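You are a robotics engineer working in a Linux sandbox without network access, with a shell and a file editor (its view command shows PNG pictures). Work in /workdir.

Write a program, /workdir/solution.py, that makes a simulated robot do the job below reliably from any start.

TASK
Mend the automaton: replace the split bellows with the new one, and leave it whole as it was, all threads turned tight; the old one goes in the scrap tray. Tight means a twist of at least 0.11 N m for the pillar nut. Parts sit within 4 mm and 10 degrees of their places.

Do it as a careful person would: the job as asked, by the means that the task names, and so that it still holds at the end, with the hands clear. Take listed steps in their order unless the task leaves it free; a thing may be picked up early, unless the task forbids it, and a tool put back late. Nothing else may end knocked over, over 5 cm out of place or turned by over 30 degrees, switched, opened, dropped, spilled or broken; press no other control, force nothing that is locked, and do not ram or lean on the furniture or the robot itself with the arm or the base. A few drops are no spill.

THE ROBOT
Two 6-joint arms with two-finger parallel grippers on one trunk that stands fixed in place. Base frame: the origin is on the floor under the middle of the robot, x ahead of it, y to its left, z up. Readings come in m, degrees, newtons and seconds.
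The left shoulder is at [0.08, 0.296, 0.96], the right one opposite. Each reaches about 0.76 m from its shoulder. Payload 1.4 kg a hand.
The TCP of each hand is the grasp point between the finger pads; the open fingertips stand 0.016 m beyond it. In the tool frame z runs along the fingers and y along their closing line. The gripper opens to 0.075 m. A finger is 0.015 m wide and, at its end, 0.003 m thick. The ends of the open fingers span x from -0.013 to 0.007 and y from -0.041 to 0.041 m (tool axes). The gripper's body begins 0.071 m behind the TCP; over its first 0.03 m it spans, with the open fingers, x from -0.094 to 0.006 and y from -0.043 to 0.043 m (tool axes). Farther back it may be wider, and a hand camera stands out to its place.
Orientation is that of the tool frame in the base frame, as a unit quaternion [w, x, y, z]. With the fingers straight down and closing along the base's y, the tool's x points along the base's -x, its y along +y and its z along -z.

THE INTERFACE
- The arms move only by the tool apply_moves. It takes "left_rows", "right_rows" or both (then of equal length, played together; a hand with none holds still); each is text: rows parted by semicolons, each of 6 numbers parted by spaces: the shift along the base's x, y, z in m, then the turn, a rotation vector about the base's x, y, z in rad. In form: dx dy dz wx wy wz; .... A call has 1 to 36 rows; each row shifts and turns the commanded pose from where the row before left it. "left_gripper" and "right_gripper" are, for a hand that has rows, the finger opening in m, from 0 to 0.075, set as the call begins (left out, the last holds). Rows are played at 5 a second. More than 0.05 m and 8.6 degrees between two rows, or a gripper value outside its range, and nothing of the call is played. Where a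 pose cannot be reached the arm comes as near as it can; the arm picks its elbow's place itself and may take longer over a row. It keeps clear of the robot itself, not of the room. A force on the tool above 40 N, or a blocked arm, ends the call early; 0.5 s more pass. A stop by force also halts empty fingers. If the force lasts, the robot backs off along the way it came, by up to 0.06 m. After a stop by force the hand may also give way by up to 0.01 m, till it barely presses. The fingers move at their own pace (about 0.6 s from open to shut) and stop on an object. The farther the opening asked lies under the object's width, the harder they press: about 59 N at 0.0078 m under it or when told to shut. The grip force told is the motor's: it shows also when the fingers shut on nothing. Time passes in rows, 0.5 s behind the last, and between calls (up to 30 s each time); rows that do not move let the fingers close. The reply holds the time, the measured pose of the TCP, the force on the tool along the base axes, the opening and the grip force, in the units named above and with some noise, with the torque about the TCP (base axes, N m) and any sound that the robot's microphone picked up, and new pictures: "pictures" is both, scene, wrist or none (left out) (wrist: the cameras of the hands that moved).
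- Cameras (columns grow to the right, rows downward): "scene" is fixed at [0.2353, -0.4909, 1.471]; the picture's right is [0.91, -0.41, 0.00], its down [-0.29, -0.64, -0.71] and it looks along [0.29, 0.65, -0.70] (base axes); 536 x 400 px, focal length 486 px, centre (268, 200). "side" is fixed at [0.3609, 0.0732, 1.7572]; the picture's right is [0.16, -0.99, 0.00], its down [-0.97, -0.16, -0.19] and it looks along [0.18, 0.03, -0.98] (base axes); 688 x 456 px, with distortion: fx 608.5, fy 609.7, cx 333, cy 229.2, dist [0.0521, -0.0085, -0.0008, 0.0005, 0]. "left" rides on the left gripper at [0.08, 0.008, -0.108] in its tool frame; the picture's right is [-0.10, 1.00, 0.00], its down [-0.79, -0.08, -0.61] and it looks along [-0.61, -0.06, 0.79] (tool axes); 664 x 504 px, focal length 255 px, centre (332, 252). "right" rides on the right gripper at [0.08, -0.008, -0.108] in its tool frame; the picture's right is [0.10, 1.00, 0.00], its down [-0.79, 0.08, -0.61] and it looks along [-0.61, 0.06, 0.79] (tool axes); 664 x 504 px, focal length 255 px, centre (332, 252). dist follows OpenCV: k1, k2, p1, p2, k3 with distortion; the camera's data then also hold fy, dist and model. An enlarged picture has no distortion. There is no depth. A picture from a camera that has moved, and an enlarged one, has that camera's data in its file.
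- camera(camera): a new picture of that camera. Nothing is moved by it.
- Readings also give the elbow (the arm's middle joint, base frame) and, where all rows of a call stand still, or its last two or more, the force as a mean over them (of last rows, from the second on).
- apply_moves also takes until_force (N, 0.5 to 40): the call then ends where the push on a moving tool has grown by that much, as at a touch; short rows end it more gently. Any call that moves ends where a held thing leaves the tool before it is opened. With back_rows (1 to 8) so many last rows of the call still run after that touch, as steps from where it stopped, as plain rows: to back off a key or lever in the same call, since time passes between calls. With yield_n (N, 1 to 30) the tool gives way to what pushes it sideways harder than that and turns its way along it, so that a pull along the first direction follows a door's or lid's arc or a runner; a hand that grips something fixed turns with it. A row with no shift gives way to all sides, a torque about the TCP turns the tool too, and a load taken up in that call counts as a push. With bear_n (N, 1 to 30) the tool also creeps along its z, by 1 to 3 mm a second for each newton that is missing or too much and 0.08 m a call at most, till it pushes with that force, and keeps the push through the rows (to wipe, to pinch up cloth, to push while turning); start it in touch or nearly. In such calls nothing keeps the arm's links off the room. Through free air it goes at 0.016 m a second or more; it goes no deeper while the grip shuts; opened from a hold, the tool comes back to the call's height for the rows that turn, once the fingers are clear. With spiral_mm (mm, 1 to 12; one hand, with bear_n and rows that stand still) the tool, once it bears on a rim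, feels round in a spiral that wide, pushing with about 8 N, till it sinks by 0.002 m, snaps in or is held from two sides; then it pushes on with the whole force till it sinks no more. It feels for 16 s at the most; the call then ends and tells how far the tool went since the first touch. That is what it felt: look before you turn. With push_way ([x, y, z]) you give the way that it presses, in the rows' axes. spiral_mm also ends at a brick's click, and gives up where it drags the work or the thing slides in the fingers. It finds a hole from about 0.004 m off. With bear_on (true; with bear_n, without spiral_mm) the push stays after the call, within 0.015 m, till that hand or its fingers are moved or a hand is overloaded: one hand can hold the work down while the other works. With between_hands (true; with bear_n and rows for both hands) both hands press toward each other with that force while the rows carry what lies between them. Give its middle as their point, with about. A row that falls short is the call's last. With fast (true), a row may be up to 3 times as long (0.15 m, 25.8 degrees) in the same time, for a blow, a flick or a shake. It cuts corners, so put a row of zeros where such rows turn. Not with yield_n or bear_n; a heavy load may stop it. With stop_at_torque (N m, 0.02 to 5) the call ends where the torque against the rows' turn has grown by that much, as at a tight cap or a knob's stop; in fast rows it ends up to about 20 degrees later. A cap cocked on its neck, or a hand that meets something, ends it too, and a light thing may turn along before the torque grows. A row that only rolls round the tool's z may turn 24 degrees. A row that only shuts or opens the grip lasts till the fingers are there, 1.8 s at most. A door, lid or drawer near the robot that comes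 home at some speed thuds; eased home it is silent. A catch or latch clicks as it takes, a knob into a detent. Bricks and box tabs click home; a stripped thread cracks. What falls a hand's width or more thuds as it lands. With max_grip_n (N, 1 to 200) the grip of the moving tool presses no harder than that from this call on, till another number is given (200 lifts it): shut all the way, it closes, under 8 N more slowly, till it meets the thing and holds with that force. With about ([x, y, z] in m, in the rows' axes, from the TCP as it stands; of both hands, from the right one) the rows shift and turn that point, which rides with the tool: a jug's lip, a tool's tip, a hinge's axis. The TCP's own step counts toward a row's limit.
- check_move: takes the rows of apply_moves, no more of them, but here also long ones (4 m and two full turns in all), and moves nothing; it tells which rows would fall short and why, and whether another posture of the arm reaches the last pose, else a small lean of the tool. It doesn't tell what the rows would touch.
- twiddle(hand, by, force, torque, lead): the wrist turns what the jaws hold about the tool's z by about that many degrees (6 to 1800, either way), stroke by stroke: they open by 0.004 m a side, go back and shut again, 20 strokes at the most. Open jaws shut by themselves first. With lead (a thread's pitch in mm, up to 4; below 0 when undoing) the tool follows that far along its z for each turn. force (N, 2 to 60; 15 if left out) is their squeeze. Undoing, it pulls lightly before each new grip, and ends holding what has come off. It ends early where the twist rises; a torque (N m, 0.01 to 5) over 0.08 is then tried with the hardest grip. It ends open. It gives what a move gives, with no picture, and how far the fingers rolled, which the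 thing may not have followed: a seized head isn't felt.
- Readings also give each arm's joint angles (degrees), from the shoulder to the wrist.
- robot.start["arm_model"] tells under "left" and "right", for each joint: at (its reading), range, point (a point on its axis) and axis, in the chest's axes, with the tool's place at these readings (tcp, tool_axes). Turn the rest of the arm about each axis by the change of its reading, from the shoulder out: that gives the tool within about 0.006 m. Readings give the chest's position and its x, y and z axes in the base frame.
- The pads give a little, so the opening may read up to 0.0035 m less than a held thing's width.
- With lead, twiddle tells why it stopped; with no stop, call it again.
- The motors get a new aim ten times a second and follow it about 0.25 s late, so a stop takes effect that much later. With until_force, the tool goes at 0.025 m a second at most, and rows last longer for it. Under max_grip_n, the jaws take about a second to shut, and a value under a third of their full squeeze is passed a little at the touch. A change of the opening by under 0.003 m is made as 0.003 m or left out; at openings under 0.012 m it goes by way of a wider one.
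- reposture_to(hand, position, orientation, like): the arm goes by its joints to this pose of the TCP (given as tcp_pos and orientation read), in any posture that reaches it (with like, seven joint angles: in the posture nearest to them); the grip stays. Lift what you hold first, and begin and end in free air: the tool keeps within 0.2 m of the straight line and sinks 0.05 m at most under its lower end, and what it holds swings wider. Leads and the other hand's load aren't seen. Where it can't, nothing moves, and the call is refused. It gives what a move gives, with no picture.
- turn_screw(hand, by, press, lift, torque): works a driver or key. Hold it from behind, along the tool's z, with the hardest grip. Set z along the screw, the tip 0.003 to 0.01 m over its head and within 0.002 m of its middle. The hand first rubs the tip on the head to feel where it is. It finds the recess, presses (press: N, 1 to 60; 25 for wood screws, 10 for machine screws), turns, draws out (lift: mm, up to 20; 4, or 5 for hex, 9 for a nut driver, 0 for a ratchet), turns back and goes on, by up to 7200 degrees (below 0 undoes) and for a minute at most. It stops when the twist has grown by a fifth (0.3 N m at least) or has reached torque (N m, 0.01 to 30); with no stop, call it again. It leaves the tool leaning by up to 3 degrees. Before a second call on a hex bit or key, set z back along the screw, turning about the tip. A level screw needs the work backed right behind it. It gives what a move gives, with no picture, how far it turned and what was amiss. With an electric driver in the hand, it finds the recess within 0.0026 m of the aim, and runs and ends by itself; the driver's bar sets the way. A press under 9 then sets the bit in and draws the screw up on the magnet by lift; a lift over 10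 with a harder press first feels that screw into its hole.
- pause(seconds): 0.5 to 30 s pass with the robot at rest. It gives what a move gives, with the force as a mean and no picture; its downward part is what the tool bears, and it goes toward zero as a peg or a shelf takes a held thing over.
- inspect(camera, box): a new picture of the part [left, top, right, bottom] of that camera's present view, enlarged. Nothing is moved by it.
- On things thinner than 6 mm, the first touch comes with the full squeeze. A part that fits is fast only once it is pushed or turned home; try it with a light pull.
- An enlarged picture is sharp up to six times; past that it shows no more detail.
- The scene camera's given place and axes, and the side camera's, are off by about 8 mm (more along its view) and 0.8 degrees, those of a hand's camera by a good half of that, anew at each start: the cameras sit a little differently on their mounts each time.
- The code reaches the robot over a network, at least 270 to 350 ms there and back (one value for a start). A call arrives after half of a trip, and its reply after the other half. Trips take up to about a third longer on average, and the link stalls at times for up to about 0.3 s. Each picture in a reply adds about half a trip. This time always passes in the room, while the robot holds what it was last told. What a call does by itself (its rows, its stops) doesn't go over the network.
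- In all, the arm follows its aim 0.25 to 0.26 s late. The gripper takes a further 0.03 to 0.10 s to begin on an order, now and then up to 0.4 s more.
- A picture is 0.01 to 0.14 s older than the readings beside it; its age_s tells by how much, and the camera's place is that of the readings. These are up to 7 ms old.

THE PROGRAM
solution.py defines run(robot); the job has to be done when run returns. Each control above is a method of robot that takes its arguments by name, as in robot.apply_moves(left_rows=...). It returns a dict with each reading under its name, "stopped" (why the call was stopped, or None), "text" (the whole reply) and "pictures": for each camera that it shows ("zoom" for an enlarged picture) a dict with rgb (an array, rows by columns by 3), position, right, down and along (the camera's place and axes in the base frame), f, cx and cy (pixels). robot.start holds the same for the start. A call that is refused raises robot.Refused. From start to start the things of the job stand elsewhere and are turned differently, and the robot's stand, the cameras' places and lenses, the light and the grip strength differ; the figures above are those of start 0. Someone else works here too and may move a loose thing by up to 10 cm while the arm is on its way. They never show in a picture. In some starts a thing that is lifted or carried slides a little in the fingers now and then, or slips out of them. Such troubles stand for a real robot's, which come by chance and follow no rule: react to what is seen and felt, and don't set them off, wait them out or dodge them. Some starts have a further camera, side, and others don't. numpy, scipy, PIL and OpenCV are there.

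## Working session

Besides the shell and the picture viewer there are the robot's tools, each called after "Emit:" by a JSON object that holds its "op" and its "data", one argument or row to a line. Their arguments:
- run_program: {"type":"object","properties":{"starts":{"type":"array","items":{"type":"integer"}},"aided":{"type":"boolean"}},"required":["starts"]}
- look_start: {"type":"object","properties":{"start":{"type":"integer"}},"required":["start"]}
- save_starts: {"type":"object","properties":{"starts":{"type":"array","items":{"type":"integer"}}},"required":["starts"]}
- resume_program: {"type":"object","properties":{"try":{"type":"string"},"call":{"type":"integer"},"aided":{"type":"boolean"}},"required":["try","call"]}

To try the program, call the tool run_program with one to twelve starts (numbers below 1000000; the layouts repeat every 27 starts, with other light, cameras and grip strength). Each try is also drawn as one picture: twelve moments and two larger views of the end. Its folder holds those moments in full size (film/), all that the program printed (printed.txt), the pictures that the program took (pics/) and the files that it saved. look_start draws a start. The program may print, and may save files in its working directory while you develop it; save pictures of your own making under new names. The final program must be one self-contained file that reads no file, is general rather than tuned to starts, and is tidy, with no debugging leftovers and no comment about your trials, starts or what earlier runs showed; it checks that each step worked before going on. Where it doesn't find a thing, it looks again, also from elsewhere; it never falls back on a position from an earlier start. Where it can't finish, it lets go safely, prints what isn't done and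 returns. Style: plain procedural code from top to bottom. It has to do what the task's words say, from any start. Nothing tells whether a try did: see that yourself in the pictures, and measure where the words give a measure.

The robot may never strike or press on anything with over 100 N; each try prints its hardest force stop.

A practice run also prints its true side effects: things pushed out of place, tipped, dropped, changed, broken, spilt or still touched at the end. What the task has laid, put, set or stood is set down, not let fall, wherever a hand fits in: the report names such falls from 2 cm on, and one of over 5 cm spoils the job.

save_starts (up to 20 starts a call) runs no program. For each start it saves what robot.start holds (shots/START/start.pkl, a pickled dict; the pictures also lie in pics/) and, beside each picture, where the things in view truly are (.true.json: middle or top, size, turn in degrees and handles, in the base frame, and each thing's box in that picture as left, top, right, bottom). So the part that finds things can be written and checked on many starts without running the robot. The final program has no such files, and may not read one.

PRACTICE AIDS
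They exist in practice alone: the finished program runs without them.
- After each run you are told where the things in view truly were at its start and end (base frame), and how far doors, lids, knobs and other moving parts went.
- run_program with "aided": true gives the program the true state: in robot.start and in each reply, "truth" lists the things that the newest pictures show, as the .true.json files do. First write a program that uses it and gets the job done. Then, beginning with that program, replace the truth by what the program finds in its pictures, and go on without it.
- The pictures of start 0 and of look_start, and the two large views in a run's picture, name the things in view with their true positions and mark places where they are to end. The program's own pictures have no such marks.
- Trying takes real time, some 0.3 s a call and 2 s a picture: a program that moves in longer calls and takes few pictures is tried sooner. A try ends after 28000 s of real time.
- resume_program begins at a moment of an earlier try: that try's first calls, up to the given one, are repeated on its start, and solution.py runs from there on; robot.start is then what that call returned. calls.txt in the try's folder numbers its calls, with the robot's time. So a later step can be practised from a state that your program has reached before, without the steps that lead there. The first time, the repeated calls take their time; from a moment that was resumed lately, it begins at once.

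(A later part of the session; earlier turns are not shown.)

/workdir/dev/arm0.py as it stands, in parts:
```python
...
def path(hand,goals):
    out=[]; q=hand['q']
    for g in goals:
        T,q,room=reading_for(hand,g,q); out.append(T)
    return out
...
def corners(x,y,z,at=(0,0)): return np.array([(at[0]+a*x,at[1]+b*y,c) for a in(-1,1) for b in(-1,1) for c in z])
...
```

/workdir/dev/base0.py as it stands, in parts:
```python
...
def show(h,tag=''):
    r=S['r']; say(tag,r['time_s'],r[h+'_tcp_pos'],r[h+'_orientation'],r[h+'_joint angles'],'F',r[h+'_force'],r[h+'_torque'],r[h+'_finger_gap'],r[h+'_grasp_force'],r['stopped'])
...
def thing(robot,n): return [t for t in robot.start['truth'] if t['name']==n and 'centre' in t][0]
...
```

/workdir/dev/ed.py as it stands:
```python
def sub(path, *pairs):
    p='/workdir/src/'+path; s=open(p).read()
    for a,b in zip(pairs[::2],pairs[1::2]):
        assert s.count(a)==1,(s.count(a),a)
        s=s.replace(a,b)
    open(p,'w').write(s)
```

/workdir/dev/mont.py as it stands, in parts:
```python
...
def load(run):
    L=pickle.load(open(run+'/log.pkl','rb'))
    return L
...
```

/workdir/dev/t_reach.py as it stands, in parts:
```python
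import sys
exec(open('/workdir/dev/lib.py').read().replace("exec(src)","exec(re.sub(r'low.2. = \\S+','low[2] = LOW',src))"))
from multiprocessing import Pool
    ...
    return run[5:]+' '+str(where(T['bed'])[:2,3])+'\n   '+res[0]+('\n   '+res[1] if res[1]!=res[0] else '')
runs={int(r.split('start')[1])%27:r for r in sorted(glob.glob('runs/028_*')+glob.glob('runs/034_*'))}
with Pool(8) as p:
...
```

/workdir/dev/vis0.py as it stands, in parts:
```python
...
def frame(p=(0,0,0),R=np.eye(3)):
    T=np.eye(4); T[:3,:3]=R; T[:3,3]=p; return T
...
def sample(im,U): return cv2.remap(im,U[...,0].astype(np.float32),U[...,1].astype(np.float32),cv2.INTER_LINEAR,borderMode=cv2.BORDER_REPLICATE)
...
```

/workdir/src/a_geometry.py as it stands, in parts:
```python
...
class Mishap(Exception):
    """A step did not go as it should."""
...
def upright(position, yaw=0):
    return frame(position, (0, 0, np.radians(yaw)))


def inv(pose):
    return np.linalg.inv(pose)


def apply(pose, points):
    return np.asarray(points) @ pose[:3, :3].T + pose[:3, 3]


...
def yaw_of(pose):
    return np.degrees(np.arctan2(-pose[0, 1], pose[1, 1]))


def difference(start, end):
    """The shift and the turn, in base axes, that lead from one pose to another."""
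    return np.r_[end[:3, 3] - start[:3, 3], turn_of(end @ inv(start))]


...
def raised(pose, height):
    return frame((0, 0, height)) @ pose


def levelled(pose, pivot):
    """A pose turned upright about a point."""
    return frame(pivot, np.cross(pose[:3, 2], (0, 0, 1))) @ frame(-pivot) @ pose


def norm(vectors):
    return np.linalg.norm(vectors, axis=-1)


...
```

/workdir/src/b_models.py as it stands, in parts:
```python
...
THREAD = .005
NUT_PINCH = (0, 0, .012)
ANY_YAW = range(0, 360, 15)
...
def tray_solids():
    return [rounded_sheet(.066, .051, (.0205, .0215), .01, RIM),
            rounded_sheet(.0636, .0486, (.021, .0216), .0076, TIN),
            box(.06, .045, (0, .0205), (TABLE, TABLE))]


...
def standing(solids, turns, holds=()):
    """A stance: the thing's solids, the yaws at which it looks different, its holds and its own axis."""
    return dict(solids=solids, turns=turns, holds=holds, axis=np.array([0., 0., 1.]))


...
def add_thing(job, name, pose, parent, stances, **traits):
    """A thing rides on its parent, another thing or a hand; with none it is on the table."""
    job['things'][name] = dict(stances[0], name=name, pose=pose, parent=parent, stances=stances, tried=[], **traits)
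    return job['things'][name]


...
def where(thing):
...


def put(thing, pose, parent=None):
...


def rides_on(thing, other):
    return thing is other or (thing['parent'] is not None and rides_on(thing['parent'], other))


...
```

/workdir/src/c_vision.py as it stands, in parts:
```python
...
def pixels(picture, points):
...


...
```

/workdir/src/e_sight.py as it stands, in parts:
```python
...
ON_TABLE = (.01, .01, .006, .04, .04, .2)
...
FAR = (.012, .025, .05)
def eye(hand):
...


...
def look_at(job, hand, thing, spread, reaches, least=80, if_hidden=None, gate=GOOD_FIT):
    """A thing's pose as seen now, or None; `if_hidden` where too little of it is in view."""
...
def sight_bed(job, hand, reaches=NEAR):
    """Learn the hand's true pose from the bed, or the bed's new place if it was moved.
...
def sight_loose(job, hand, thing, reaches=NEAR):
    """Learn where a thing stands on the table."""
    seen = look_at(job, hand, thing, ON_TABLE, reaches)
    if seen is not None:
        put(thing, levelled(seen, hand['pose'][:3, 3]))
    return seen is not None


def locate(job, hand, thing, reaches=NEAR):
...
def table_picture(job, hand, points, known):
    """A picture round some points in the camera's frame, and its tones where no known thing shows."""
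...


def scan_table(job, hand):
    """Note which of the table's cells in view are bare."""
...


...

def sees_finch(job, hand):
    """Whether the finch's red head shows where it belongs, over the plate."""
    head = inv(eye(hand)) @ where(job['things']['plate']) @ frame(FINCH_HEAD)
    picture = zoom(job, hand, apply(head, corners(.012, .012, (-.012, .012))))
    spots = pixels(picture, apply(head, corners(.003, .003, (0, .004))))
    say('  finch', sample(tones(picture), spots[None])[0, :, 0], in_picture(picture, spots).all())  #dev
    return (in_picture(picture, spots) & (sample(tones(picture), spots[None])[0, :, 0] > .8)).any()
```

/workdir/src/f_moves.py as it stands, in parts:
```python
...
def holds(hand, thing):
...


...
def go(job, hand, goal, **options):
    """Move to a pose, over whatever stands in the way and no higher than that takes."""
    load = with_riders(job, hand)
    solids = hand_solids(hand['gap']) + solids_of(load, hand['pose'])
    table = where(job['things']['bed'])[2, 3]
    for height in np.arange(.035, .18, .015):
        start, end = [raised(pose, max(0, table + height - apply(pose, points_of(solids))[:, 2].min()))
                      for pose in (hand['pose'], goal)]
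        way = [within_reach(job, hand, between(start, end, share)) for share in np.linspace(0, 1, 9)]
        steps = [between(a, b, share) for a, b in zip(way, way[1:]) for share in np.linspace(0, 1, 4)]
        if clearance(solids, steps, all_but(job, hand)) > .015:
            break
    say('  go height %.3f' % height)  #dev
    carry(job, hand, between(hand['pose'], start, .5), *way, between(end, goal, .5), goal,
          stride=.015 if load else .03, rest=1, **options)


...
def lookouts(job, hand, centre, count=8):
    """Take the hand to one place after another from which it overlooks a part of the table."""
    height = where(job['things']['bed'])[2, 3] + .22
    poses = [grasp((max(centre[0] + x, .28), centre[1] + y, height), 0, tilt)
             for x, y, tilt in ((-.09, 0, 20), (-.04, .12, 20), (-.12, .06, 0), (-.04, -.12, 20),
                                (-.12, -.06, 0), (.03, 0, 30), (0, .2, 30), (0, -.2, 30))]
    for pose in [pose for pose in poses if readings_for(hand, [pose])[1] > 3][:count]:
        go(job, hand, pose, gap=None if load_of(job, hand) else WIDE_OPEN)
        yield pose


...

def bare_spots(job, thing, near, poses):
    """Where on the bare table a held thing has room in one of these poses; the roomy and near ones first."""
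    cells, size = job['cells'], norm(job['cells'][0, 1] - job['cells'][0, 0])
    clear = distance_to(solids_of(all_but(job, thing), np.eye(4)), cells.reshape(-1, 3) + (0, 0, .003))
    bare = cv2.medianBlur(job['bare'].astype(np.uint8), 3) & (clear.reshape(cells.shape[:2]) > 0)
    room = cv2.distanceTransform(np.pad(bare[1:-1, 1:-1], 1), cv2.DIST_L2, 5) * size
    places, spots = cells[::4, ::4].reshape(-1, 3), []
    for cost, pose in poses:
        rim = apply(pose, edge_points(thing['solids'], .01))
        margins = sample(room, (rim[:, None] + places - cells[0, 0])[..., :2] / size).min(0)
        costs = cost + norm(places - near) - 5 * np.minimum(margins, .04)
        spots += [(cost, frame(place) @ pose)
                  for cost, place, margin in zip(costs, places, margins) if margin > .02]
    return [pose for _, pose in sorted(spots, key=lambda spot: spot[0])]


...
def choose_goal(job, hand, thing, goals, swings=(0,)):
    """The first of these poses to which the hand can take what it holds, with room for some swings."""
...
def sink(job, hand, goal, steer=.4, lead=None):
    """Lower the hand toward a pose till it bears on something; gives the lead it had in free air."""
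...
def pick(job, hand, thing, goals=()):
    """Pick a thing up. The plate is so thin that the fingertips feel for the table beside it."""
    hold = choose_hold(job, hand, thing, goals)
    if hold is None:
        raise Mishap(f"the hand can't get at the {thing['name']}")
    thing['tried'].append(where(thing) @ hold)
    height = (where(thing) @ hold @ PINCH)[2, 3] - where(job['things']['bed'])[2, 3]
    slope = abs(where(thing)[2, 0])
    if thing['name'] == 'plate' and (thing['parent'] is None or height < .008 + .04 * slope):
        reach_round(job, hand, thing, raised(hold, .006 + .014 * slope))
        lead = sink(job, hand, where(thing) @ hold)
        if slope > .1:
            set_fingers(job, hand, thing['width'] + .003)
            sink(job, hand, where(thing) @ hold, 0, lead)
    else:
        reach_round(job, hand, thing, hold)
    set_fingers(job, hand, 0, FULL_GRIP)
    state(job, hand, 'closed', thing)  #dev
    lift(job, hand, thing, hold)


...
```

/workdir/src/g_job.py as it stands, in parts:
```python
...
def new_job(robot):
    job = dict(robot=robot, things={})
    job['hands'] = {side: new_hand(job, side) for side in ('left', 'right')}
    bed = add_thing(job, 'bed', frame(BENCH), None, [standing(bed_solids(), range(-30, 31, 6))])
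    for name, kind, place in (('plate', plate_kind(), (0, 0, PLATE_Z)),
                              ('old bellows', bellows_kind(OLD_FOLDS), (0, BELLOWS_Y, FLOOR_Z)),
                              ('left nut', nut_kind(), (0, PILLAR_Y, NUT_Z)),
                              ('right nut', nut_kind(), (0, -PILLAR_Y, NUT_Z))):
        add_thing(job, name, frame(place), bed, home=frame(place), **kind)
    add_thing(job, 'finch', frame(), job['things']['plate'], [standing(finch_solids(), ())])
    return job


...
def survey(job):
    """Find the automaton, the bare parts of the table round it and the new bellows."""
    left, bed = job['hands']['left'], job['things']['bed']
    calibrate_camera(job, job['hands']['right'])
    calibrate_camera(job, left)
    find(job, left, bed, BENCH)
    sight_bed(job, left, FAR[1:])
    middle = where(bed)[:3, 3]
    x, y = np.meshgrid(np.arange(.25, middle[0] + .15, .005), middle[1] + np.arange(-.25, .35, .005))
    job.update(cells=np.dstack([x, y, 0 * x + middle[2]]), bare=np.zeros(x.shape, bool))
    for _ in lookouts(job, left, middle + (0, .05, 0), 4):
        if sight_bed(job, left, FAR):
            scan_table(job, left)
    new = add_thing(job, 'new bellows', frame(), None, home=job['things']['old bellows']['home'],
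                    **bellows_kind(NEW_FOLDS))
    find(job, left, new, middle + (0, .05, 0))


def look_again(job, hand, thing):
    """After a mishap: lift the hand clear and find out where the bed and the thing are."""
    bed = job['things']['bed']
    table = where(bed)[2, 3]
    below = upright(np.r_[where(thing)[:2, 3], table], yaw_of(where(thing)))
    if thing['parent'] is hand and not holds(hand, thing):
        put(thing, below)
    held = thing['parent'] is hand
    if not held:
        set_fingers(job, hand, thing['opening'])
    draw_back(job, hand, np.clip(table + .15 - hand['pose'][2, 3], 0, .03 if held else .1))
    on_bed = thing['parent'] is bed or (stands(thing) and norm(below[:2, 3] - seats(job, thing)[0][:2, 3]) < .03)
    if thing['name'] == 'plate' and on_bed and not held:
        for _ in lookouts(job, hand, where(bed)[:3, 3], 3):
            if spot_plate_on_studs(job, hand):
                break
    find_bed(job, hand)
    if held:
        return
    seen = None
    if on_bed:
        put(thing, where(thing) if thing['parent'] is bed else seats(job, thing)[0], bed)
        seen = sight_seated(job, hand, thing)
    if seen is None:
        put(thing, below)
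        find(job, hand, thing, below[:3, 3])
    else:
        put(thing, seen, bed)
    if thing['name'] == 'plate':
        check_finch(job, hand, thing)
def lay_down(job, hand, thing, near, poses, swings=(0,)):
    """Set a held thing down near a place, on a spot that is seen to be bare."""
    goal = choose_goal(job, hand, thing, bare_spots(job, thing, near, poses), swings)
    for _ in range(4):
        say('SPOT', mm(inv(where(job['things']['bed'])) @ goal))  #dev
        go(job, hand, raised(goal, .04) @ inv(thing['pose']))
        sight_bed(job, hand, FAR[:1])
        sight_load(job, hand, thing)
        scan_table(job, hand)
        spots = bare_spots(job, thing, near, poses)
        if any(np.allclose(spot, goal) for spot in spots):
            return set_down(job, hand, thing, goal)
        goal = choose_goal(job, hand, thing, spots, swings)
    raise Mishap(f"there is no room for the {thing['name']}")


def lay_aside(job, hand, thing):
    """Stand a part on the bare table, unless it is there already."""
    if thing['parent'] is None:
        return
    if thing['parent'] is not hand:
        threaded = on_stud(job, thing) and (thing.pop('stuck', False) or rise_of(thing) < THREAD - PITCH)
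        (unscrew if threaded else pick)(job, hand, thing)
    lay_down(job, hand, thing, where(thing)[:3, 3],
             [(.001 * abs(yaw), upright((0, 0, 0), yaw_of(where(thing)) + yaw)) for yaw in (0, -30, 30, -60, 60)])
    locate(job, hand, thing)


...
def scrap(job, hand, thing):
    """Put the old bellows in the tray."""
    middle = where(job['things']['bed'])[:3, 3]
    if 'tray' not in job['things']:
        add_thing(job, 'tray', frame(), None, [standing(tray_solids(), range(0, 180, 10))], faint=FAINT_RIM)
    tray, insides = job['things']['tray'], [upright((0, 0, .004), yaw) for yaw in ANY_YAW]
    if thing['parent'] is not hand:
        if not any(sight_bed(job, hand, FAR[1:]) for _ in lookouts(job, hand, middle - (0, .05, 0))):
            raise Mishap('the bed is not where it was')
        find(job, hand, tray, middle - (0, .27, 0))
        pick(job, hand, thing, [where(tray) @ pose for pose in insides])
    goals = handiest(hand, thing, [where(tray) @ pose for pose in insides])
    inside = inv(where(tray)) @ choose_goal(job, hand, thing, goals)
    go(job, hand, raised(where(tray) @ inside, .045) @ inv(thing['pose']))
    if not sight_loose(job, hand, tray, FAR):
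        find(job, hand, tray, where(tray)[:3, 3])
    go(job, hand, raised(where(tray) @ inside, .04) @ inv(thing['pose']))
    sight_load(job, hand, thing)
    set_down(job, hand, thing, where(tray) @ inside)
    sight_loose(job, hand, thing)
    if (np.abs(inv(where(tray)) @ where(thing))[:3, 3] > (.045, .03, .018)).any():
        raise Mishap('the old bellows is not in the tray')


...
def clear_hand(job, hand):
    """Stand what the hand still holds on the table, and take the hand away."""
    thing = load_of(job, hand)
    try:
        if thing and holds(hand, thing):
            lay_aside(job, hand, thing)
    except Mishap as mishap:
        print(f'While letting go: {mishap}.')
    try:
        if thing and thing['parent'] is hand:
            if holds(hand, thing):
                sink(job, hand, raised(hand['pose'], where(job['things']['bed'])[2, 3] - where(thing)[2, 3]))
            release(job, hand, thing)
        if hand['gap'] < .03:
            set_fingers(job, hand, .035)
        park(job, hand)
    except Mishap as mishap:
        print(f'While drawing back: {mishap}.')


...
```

View /workdir/dev/out.png

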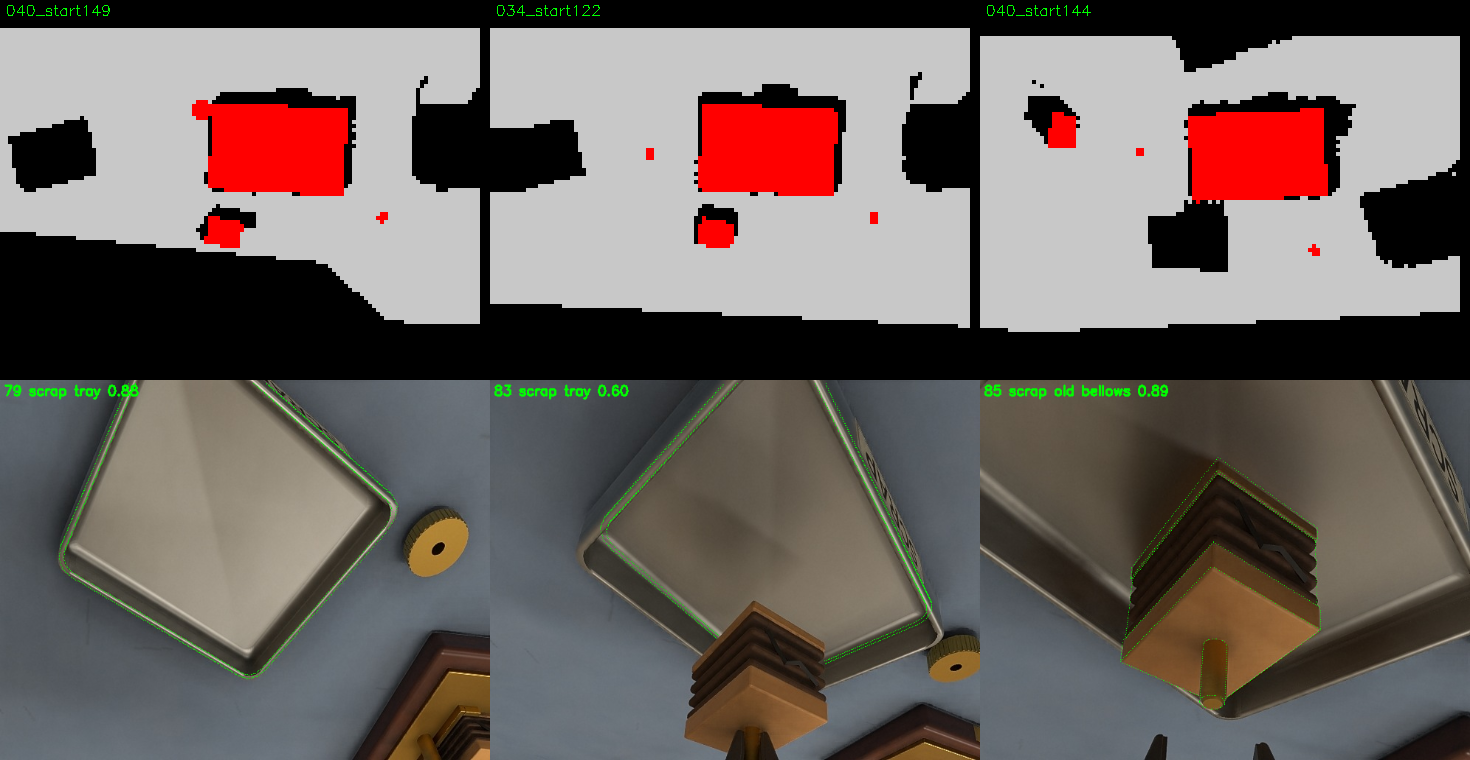

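```bash
cd /workdir && cat > dev/t_bare2.py <<'E'
import sys,pickle,numpy as np,cv2
sys.path.insert(0,'dev'); from mont import show
L=pickle.load(open('runs/%s/log.pkl'%sys.argv[1],'rb'))
I=[i for i,l in enumerate(L) if 'bare' in l]; print(I)
a=[cv2.resize(show(L[i],i),(320,243)) for i in I[:5]]
b=[cv2.resize(np.dstack([L[i]['bare'].T[::-1,::-1].astype(np.uint8)*200]*3),(320,220),interpolation=0) for i in I[:5]]
cv2.imwrite('dev/out.png',np.vstack([np.hstack(a),np.hstack(b)]))
E
python3 dev/t_bare2.py 040_start149
```

```text
[12, 14, 16, 18, 72]
```

View /workdir/dev/out.png

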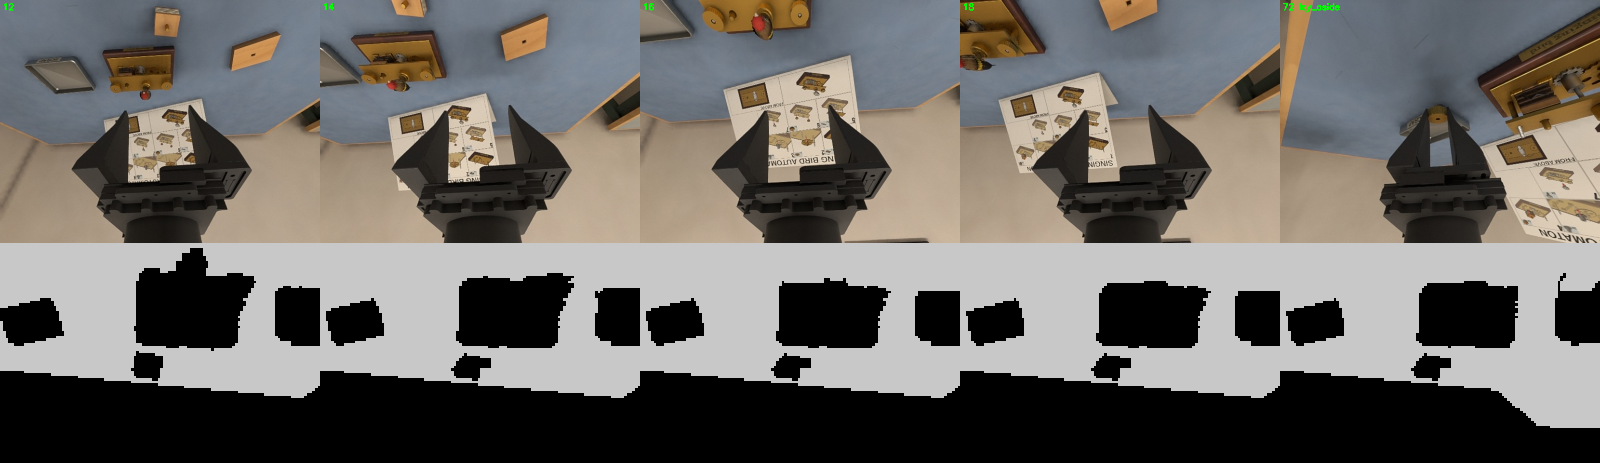

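```bash
cd /workdir && python3 - <<'E'
import sys; sys.path.insert(0,'dev')
from ed import sub
sub('g_job.py','''    for _ in lookouts(job, left, middle + (0, .05, 0), 4):
        if sight_bed(job, left, FAR):
            scan_table(job, left)
''','''    map_table(job, left)
''','''    goal = choose_goal(job, hand, thing, bare_spots(job, thing, near, poses), swings)
    for _ in range(4):
''','''    try:
        goal = choose_goal(job, hand, thing, bare_spots(job, thing, near, poses), swings)
    except Mishap:
        map_table(job, hand)
        raise
    for _ in range(4):
''','''    lay_down(job, hand, thing, where(thing)[:3, 3],
             [(.001 * abs(yaw), upright((0, 0, 0), yaw_of(where(thing)) + yaw)) for yaw in (0, -30, 30, -60, 60)])
''','''    lay_down(job, hand, thing, where(thing)[:3, 3],
             [(.001 * abs(yaw), upright((0, 0, 0), yaw_of(where(thing)) + yaw)) for yaw in range(-90, 91, 30)])
''','''            if holds(hand, thing):
                sink(job, hand, raised(hand['pose'], where(job['things']['bed'])[2, 3] - where(thing)[2, 3]))
''','''            for _ in range(3 * holds(hand, thing)):
                sink(job, hand, raised(hand['pose'], table_height(job) - where(thing)[2, 3]))
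''','''    table = where(bed)[2, 3]
    below''','''    table = table_height(job)
    below''',
'''    if held:
        return
''','''    if held:
        return
    if thing['name'] == 'old bellows' and in_tray(job, hand, below):
        return put(thing, below, job['things']['tray'])
''','''    if thing['parent'] is not hand:
        if not any(sight_bed''','''    if thing['parent'] is tray:
        return
    if thing['parent'] is not hand:
        if not any(sight_bed''',
'''    sight_loose(job, hand, thing)
    if (np.abs(inv(where(tray)) @ where(thing))[:3, 3] > (.045, .03, .018)).any():
        raise Mishap('the old bellows is not in the tray')
''','''    if not sight_loose(job, hand, thing) or (np.abs(inv(where(tray)) @ where(thing))[:2, 3] > TRAY_MIDDLE).any():
        raise Mishap("the old bellows isn't seen in the tray")
''')
sub('b_models.py','''NUT_PINCH =''','''TRAY_MIDDLE = (.045, .032)  # how far from the tray's middle a bellows can lie inside it
NUT_PINCH =''','''def rides_on(''','''def table_height(job):
    return where(job['things']['bed'])[2, 3]


def rides_on(''')
sub('f_moves.py','''    table = where(job['things']['bed'])[2, 3]
''','''    table = table_height(job)
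''','''where(job['things']['bed'])[2, 3] + .22''','''table_height(job) + .22''',
'''[2, 3] - where(job['things']['bed'])[2, 3]
''','''[2, 3] - table_height(job)
''','''def bare_spots(''','''def in_tray(job, hand, fallen):
    """Whether the old bellows, last known to be over this pose, has come to lie in the tray."""
    tray = job['things'].get('tray')
    return (tray and norm(difference(fallen, where(tray))[:2]) < .1
            and any(sees_scrap(job, hand) for _ in lookouts(job, hand, where(tray)[:3, 3], 3)))


def map_table(job, hand):
    """Look over the table round the bed and before it for its bare parts."""
    for shift, count in (((0, .05, 0), 3), ((-.1, .05, 0), 2)):
        for _ in lookouts(job, hand, where(job['things']['bed'])[:3, 3] + shift, count):
            sight_bed(job, hand, FAR)
            scan_table(job, hand)


def bare_spots(''','if margin > .02]','if margin > .015]')
sub('e_sight.py','''    seen = look_at(job, hand, thing, ON_TABLE, reaches)
    if seen is not None:
        put(thing, levelled(seen, hand['pose'][:3, 3]))
    return seen is not None
''','''    seen = look_at(job, hand, thing, ON_TABLE, reaches)
    if seen is None or abs(seen[2, 3] - table_height(job)) > .02:
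        return False
    put(thing, levelled(seen, hand['pose'][:3, 3]))
    return True
''','''def sees_finch(''','''def sees_scrap(job, hand):
    """Whether a brown patch as large as the old bellows shows well inside the grey tray."""
    view = inv(eye(hand)) @ where(job['things']['tray'])
    x, y = np.meshgrid(np.arange(-.07, .07, .001), np.arange(-.055, .055, .001))
    cells = apply(view, np.dstack([x, y, 0 * x + .02]))
    picture, image = table_picture(job, hand, apply(view, corners(.1, .09, (0,))), [])
    brown = cv2.erode((sample(image, pixels(picture, cells))[..., 0] > .22).astype(np.uint8), np.ones((5, 5))) > 0
    say('  scrap', brown.sum(), brown.any() and (x[brown].mean(), y[brown].mean()))  #dev
    return brown.sum() > 500 and (np.abs([x[brown].mean(), y[brown].mean()]) < TRAY_MIDDLE).all()


def sees_finch(''')
E
cat > dev/t_scrap.py <<'E'
exec(open('/workdir/dev/lib.py').read())
import sys; sys.path.insert(0,'dev'); from mont import pic
for run in sorted(glob.glob('runs/040_*')+glob.glob('runs/034_*')+glob.glob('runs/028_*')):
    try: job=pickle.load(open(run+'/ck_3.pkl','rb')); L=pickle.load(open(run+'/log.pkl','rb'))
    except FileNotFoundError: continue
    hand=job['hands']['right']; T=job['things']; out=[]
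    add_thing(job,'tray',frame(),None,[standing(tray_solids(),())])
    say=lambda a,n,c: out.append('%d %s'%(n,(np.array(c)*1000).round() if n else ''))
    I=[i for i,l in enumerate(L) if l.get('thing')=='tray' and l['quality']>.7][:1]+[i for i,l in enumerate(L) if l.get('thing')=='old bellows' and l['things']['old bellows'][1] is None][:1]
    if '142' in run: I+=[i for i in range(86,130) if L[i]['pic']['f']<300][:6]
    for i in I:
        l=L[i]; hand.update(pose=l['true'],gap=l['gap']); put(T['tray'],l['things']['tray'][0])
        zoom=lambda job,hand,points: pic(l)
        out.append(str(bool(sees_scrap(job,hand))))
    dz={}
    for l in L:
        if l.get('quality',0)>.72 and l['thing']!='bed' and l['things'][l['thing']][1] is None:
            dz.setdefault(l['thing'][:5],[]).append((l['true']@inv(l['mount'])@l['pose'])[2,3]-l['things']['bed'][0][2,3])
    print(run[5:],' '.join(out),'| dz',{k:round(1000*max(v,key=abs)) for k,v in dz.items()})
E
python3 dev/t_scrap.py | sed "s/'//g"
```

```text
028_start108 0  False 3200 [ -5. -20.] True | dz {new b: 5, left : 6, right: 2, plate: 5, tray: -5, old b: 5}
028_start109 0  False 2679 [ -4. -13.] True | dz {new b: -2, left : 2, right: 2, plate: 2, tray: -6, old b: 4}
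028_start110 0  False 2469 [ -2. -12.] True | dz {new b: 2, left : 2, right: 1, plate: 2, tray: -6, old b: 3}
028_start111 0  False 2564 [ -2. -12.] True | dz {new b: 5, left : 2, right: 3, plate: 2, tray: -7, old b: 5}
028_start112 0  False 3633 [ 11. -17.] True | dz {new b: -1, left : 2, right: 1, plate: 1, tray: -6, old b: 3}
028_start114 0  False 2502 [ -4. -11.] True | dz {new b: 1, left : 2, right: 1, plate: 2, tray: -7, old b: 4}
028_start118 0  False 2563 [ -2. -13.] True | dz {new b: 2, left : 1, right: 1, plate: 3, tray: -6, old b: 4}
028_start121 0  False 2755 [ 8. -6.] True | dz {new b: -2, left : 2, right: 2, plate: 3, tray: -5, old b: 5}
028_start125 0  False 2932 [  6. -13.] True | dz {new b: 8, left : 2, right: 6, plate: 2, tray: -5, old b: 6}
028_start126 0  False 2320 [ -5. -12.] True | dz {new b: -1, left : 2, right: 1, plate: 5, tray: -6, old b: 5}
028_start127 0  False 2499 [ 9. -7.] True | dz {new b: -4, left : 1, right: 1, plate: 3, tray: -9, old b: 4}
034_start108 0  False 3643 [ -6. -20.] True | dz {new b: 5, left : 2, right: 2, plate: 2, tray: -5, old b: 4}
034_start113 0  False 3130 [  6. -13.] True | dz {new b: -1, left : 2, right: 1, plate: 3, tray: -4, old b: 4}
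034_start115 0  False 3223 [ 11. -12.] True | dz {new b: -2, left : 2, right: 3, plate: 5, tray: -4, old b: 5}
034_start116 0  False 2546 [ -3. -11.] True | dz {new b: 2, left : -1, right: 1, plate: 3, tray: -5, old b: 2}
034_start117 0  False 2552 [  4. -13.] True | dz {new b: -1, left : 1, right: 2, plate: 4, tray: -4, old b: 4}
034_start119 0  False 3016 [  7. -14.] True | dz {new b: 1, left : -8, right: 2, plate: 4, tray: -5, old b: 3}
034_start120 0  False 3021 [ -7. -20.] True | dz {new b: 4, left : 1, right: 2, plate: 3, tray: -5, old b: 7}
034_start122 0  False 3354 [  3. -15.] True | dz {new b: -1, left : 2, right: 1, plate: 3, tray: -6, old b: 6}
034_start123 0  False 2684 [ -5. -11.] True | dz {new b: 2, left : 2, right: 2, plate: 3, tray: -5, old b: 5}
034_start124 0  False 2695 [12. -6.] True | dz {new b: 2, left : 2, right: 2, plate: 2, tray: -7, old b: 4}
034_start136 0  False 2616 [ -4. -14.] True | dz {new b: -2, left : 1, right: 2, plate: 3, tray: -6, old b: 6}
034_start138 0  False 2571 [ -2. -14.] True | dz {new b: 7, left : 1, right: 2, plate: 2, tray: -5, old b: 5}
040_start135 0  False 3320 [ -4. -18.] True | dz {new b: 7, left : 1, right: 1, plate: 6, tray: -6, old b: 3}
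040_start139 0  False 3822 [ 12. -18.] True | dz {new b: 2, left : 2, right: 2, plate: 2, tray: -6, old b: 4}
040_start141 0  False 2606 [ -4. -12.] True | dz {new b: 1, left : 2, right: 1, plate: 2, tray: -5, old b: 5}
040_start142 0  False 3856 [ 30. -25.] True 2393 [ 13. -25.] True 2516 [ -2. -25.] True 1746 [  8. -22.] True 2719 [ 22. -14.] True 2529 [ 17. -22.] True 553 [ 15. -34.] False | dz {new b: -2, left : 2, right: 2, plate: 3, tray: -5, old b: 4}
040_start144 0  False 2765 [  3. -15.] True | dz {new b: -2, left : 1, right: 1, plate: 3, tray: -4, old b: 6}
040_start145 0  False 2744 [ -4. -12.] True | dz {new b: 2, left : 2, right: 6, plate: 3, tray: -6, old b: 6}
040_start147 0  False 2910 [-10. -17.] True | dz {new b: 4, left : 2, right: 3, plate: 1, tray: -5, old b: 4}
040_start148 0  False 2713 [  6. -12.] True | dz {new b: -2, left : 2, right: 3, plate: 4, tray: -6, old b: 3}
040_start152 0  False 2962 [  5. -12.] True | dz {new b: 4, left : 2, right: 2, plate: 3, tray: -5, old b: 5}
040_start153 0  False 2450 [ -5. -12.] True | dz {new b: -1, left : 2, right: 2, plate: 5, tray: -5, old b: 3}
040_start154 0  False 2379 [  6. -10.] True | dz {new b: 1, left : 1, right: 7, plate: 2, tray: -7, old b: 4}
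```

```bash
cd /workdir && wc -l src/*.py && ls runs | tail -20
```

```text
  184 src/a_geometry.py
  177 src/b_models.py
  238 src/c_vision.py
  184 src/d_arm.py
  285 src/e_sight.py
  560 src/f_moves.py
  264 src/g_job.py
 1892 total
034_start124
034_start136
034_start138
035_start108
036_start108
037_start108
038_start122
039_start122
040_start135
040_start139
040_start141
040_start142
040_start144
040_start145
040_start147
040_start148
040_start149
040_start152
040_start153
040_start154
```

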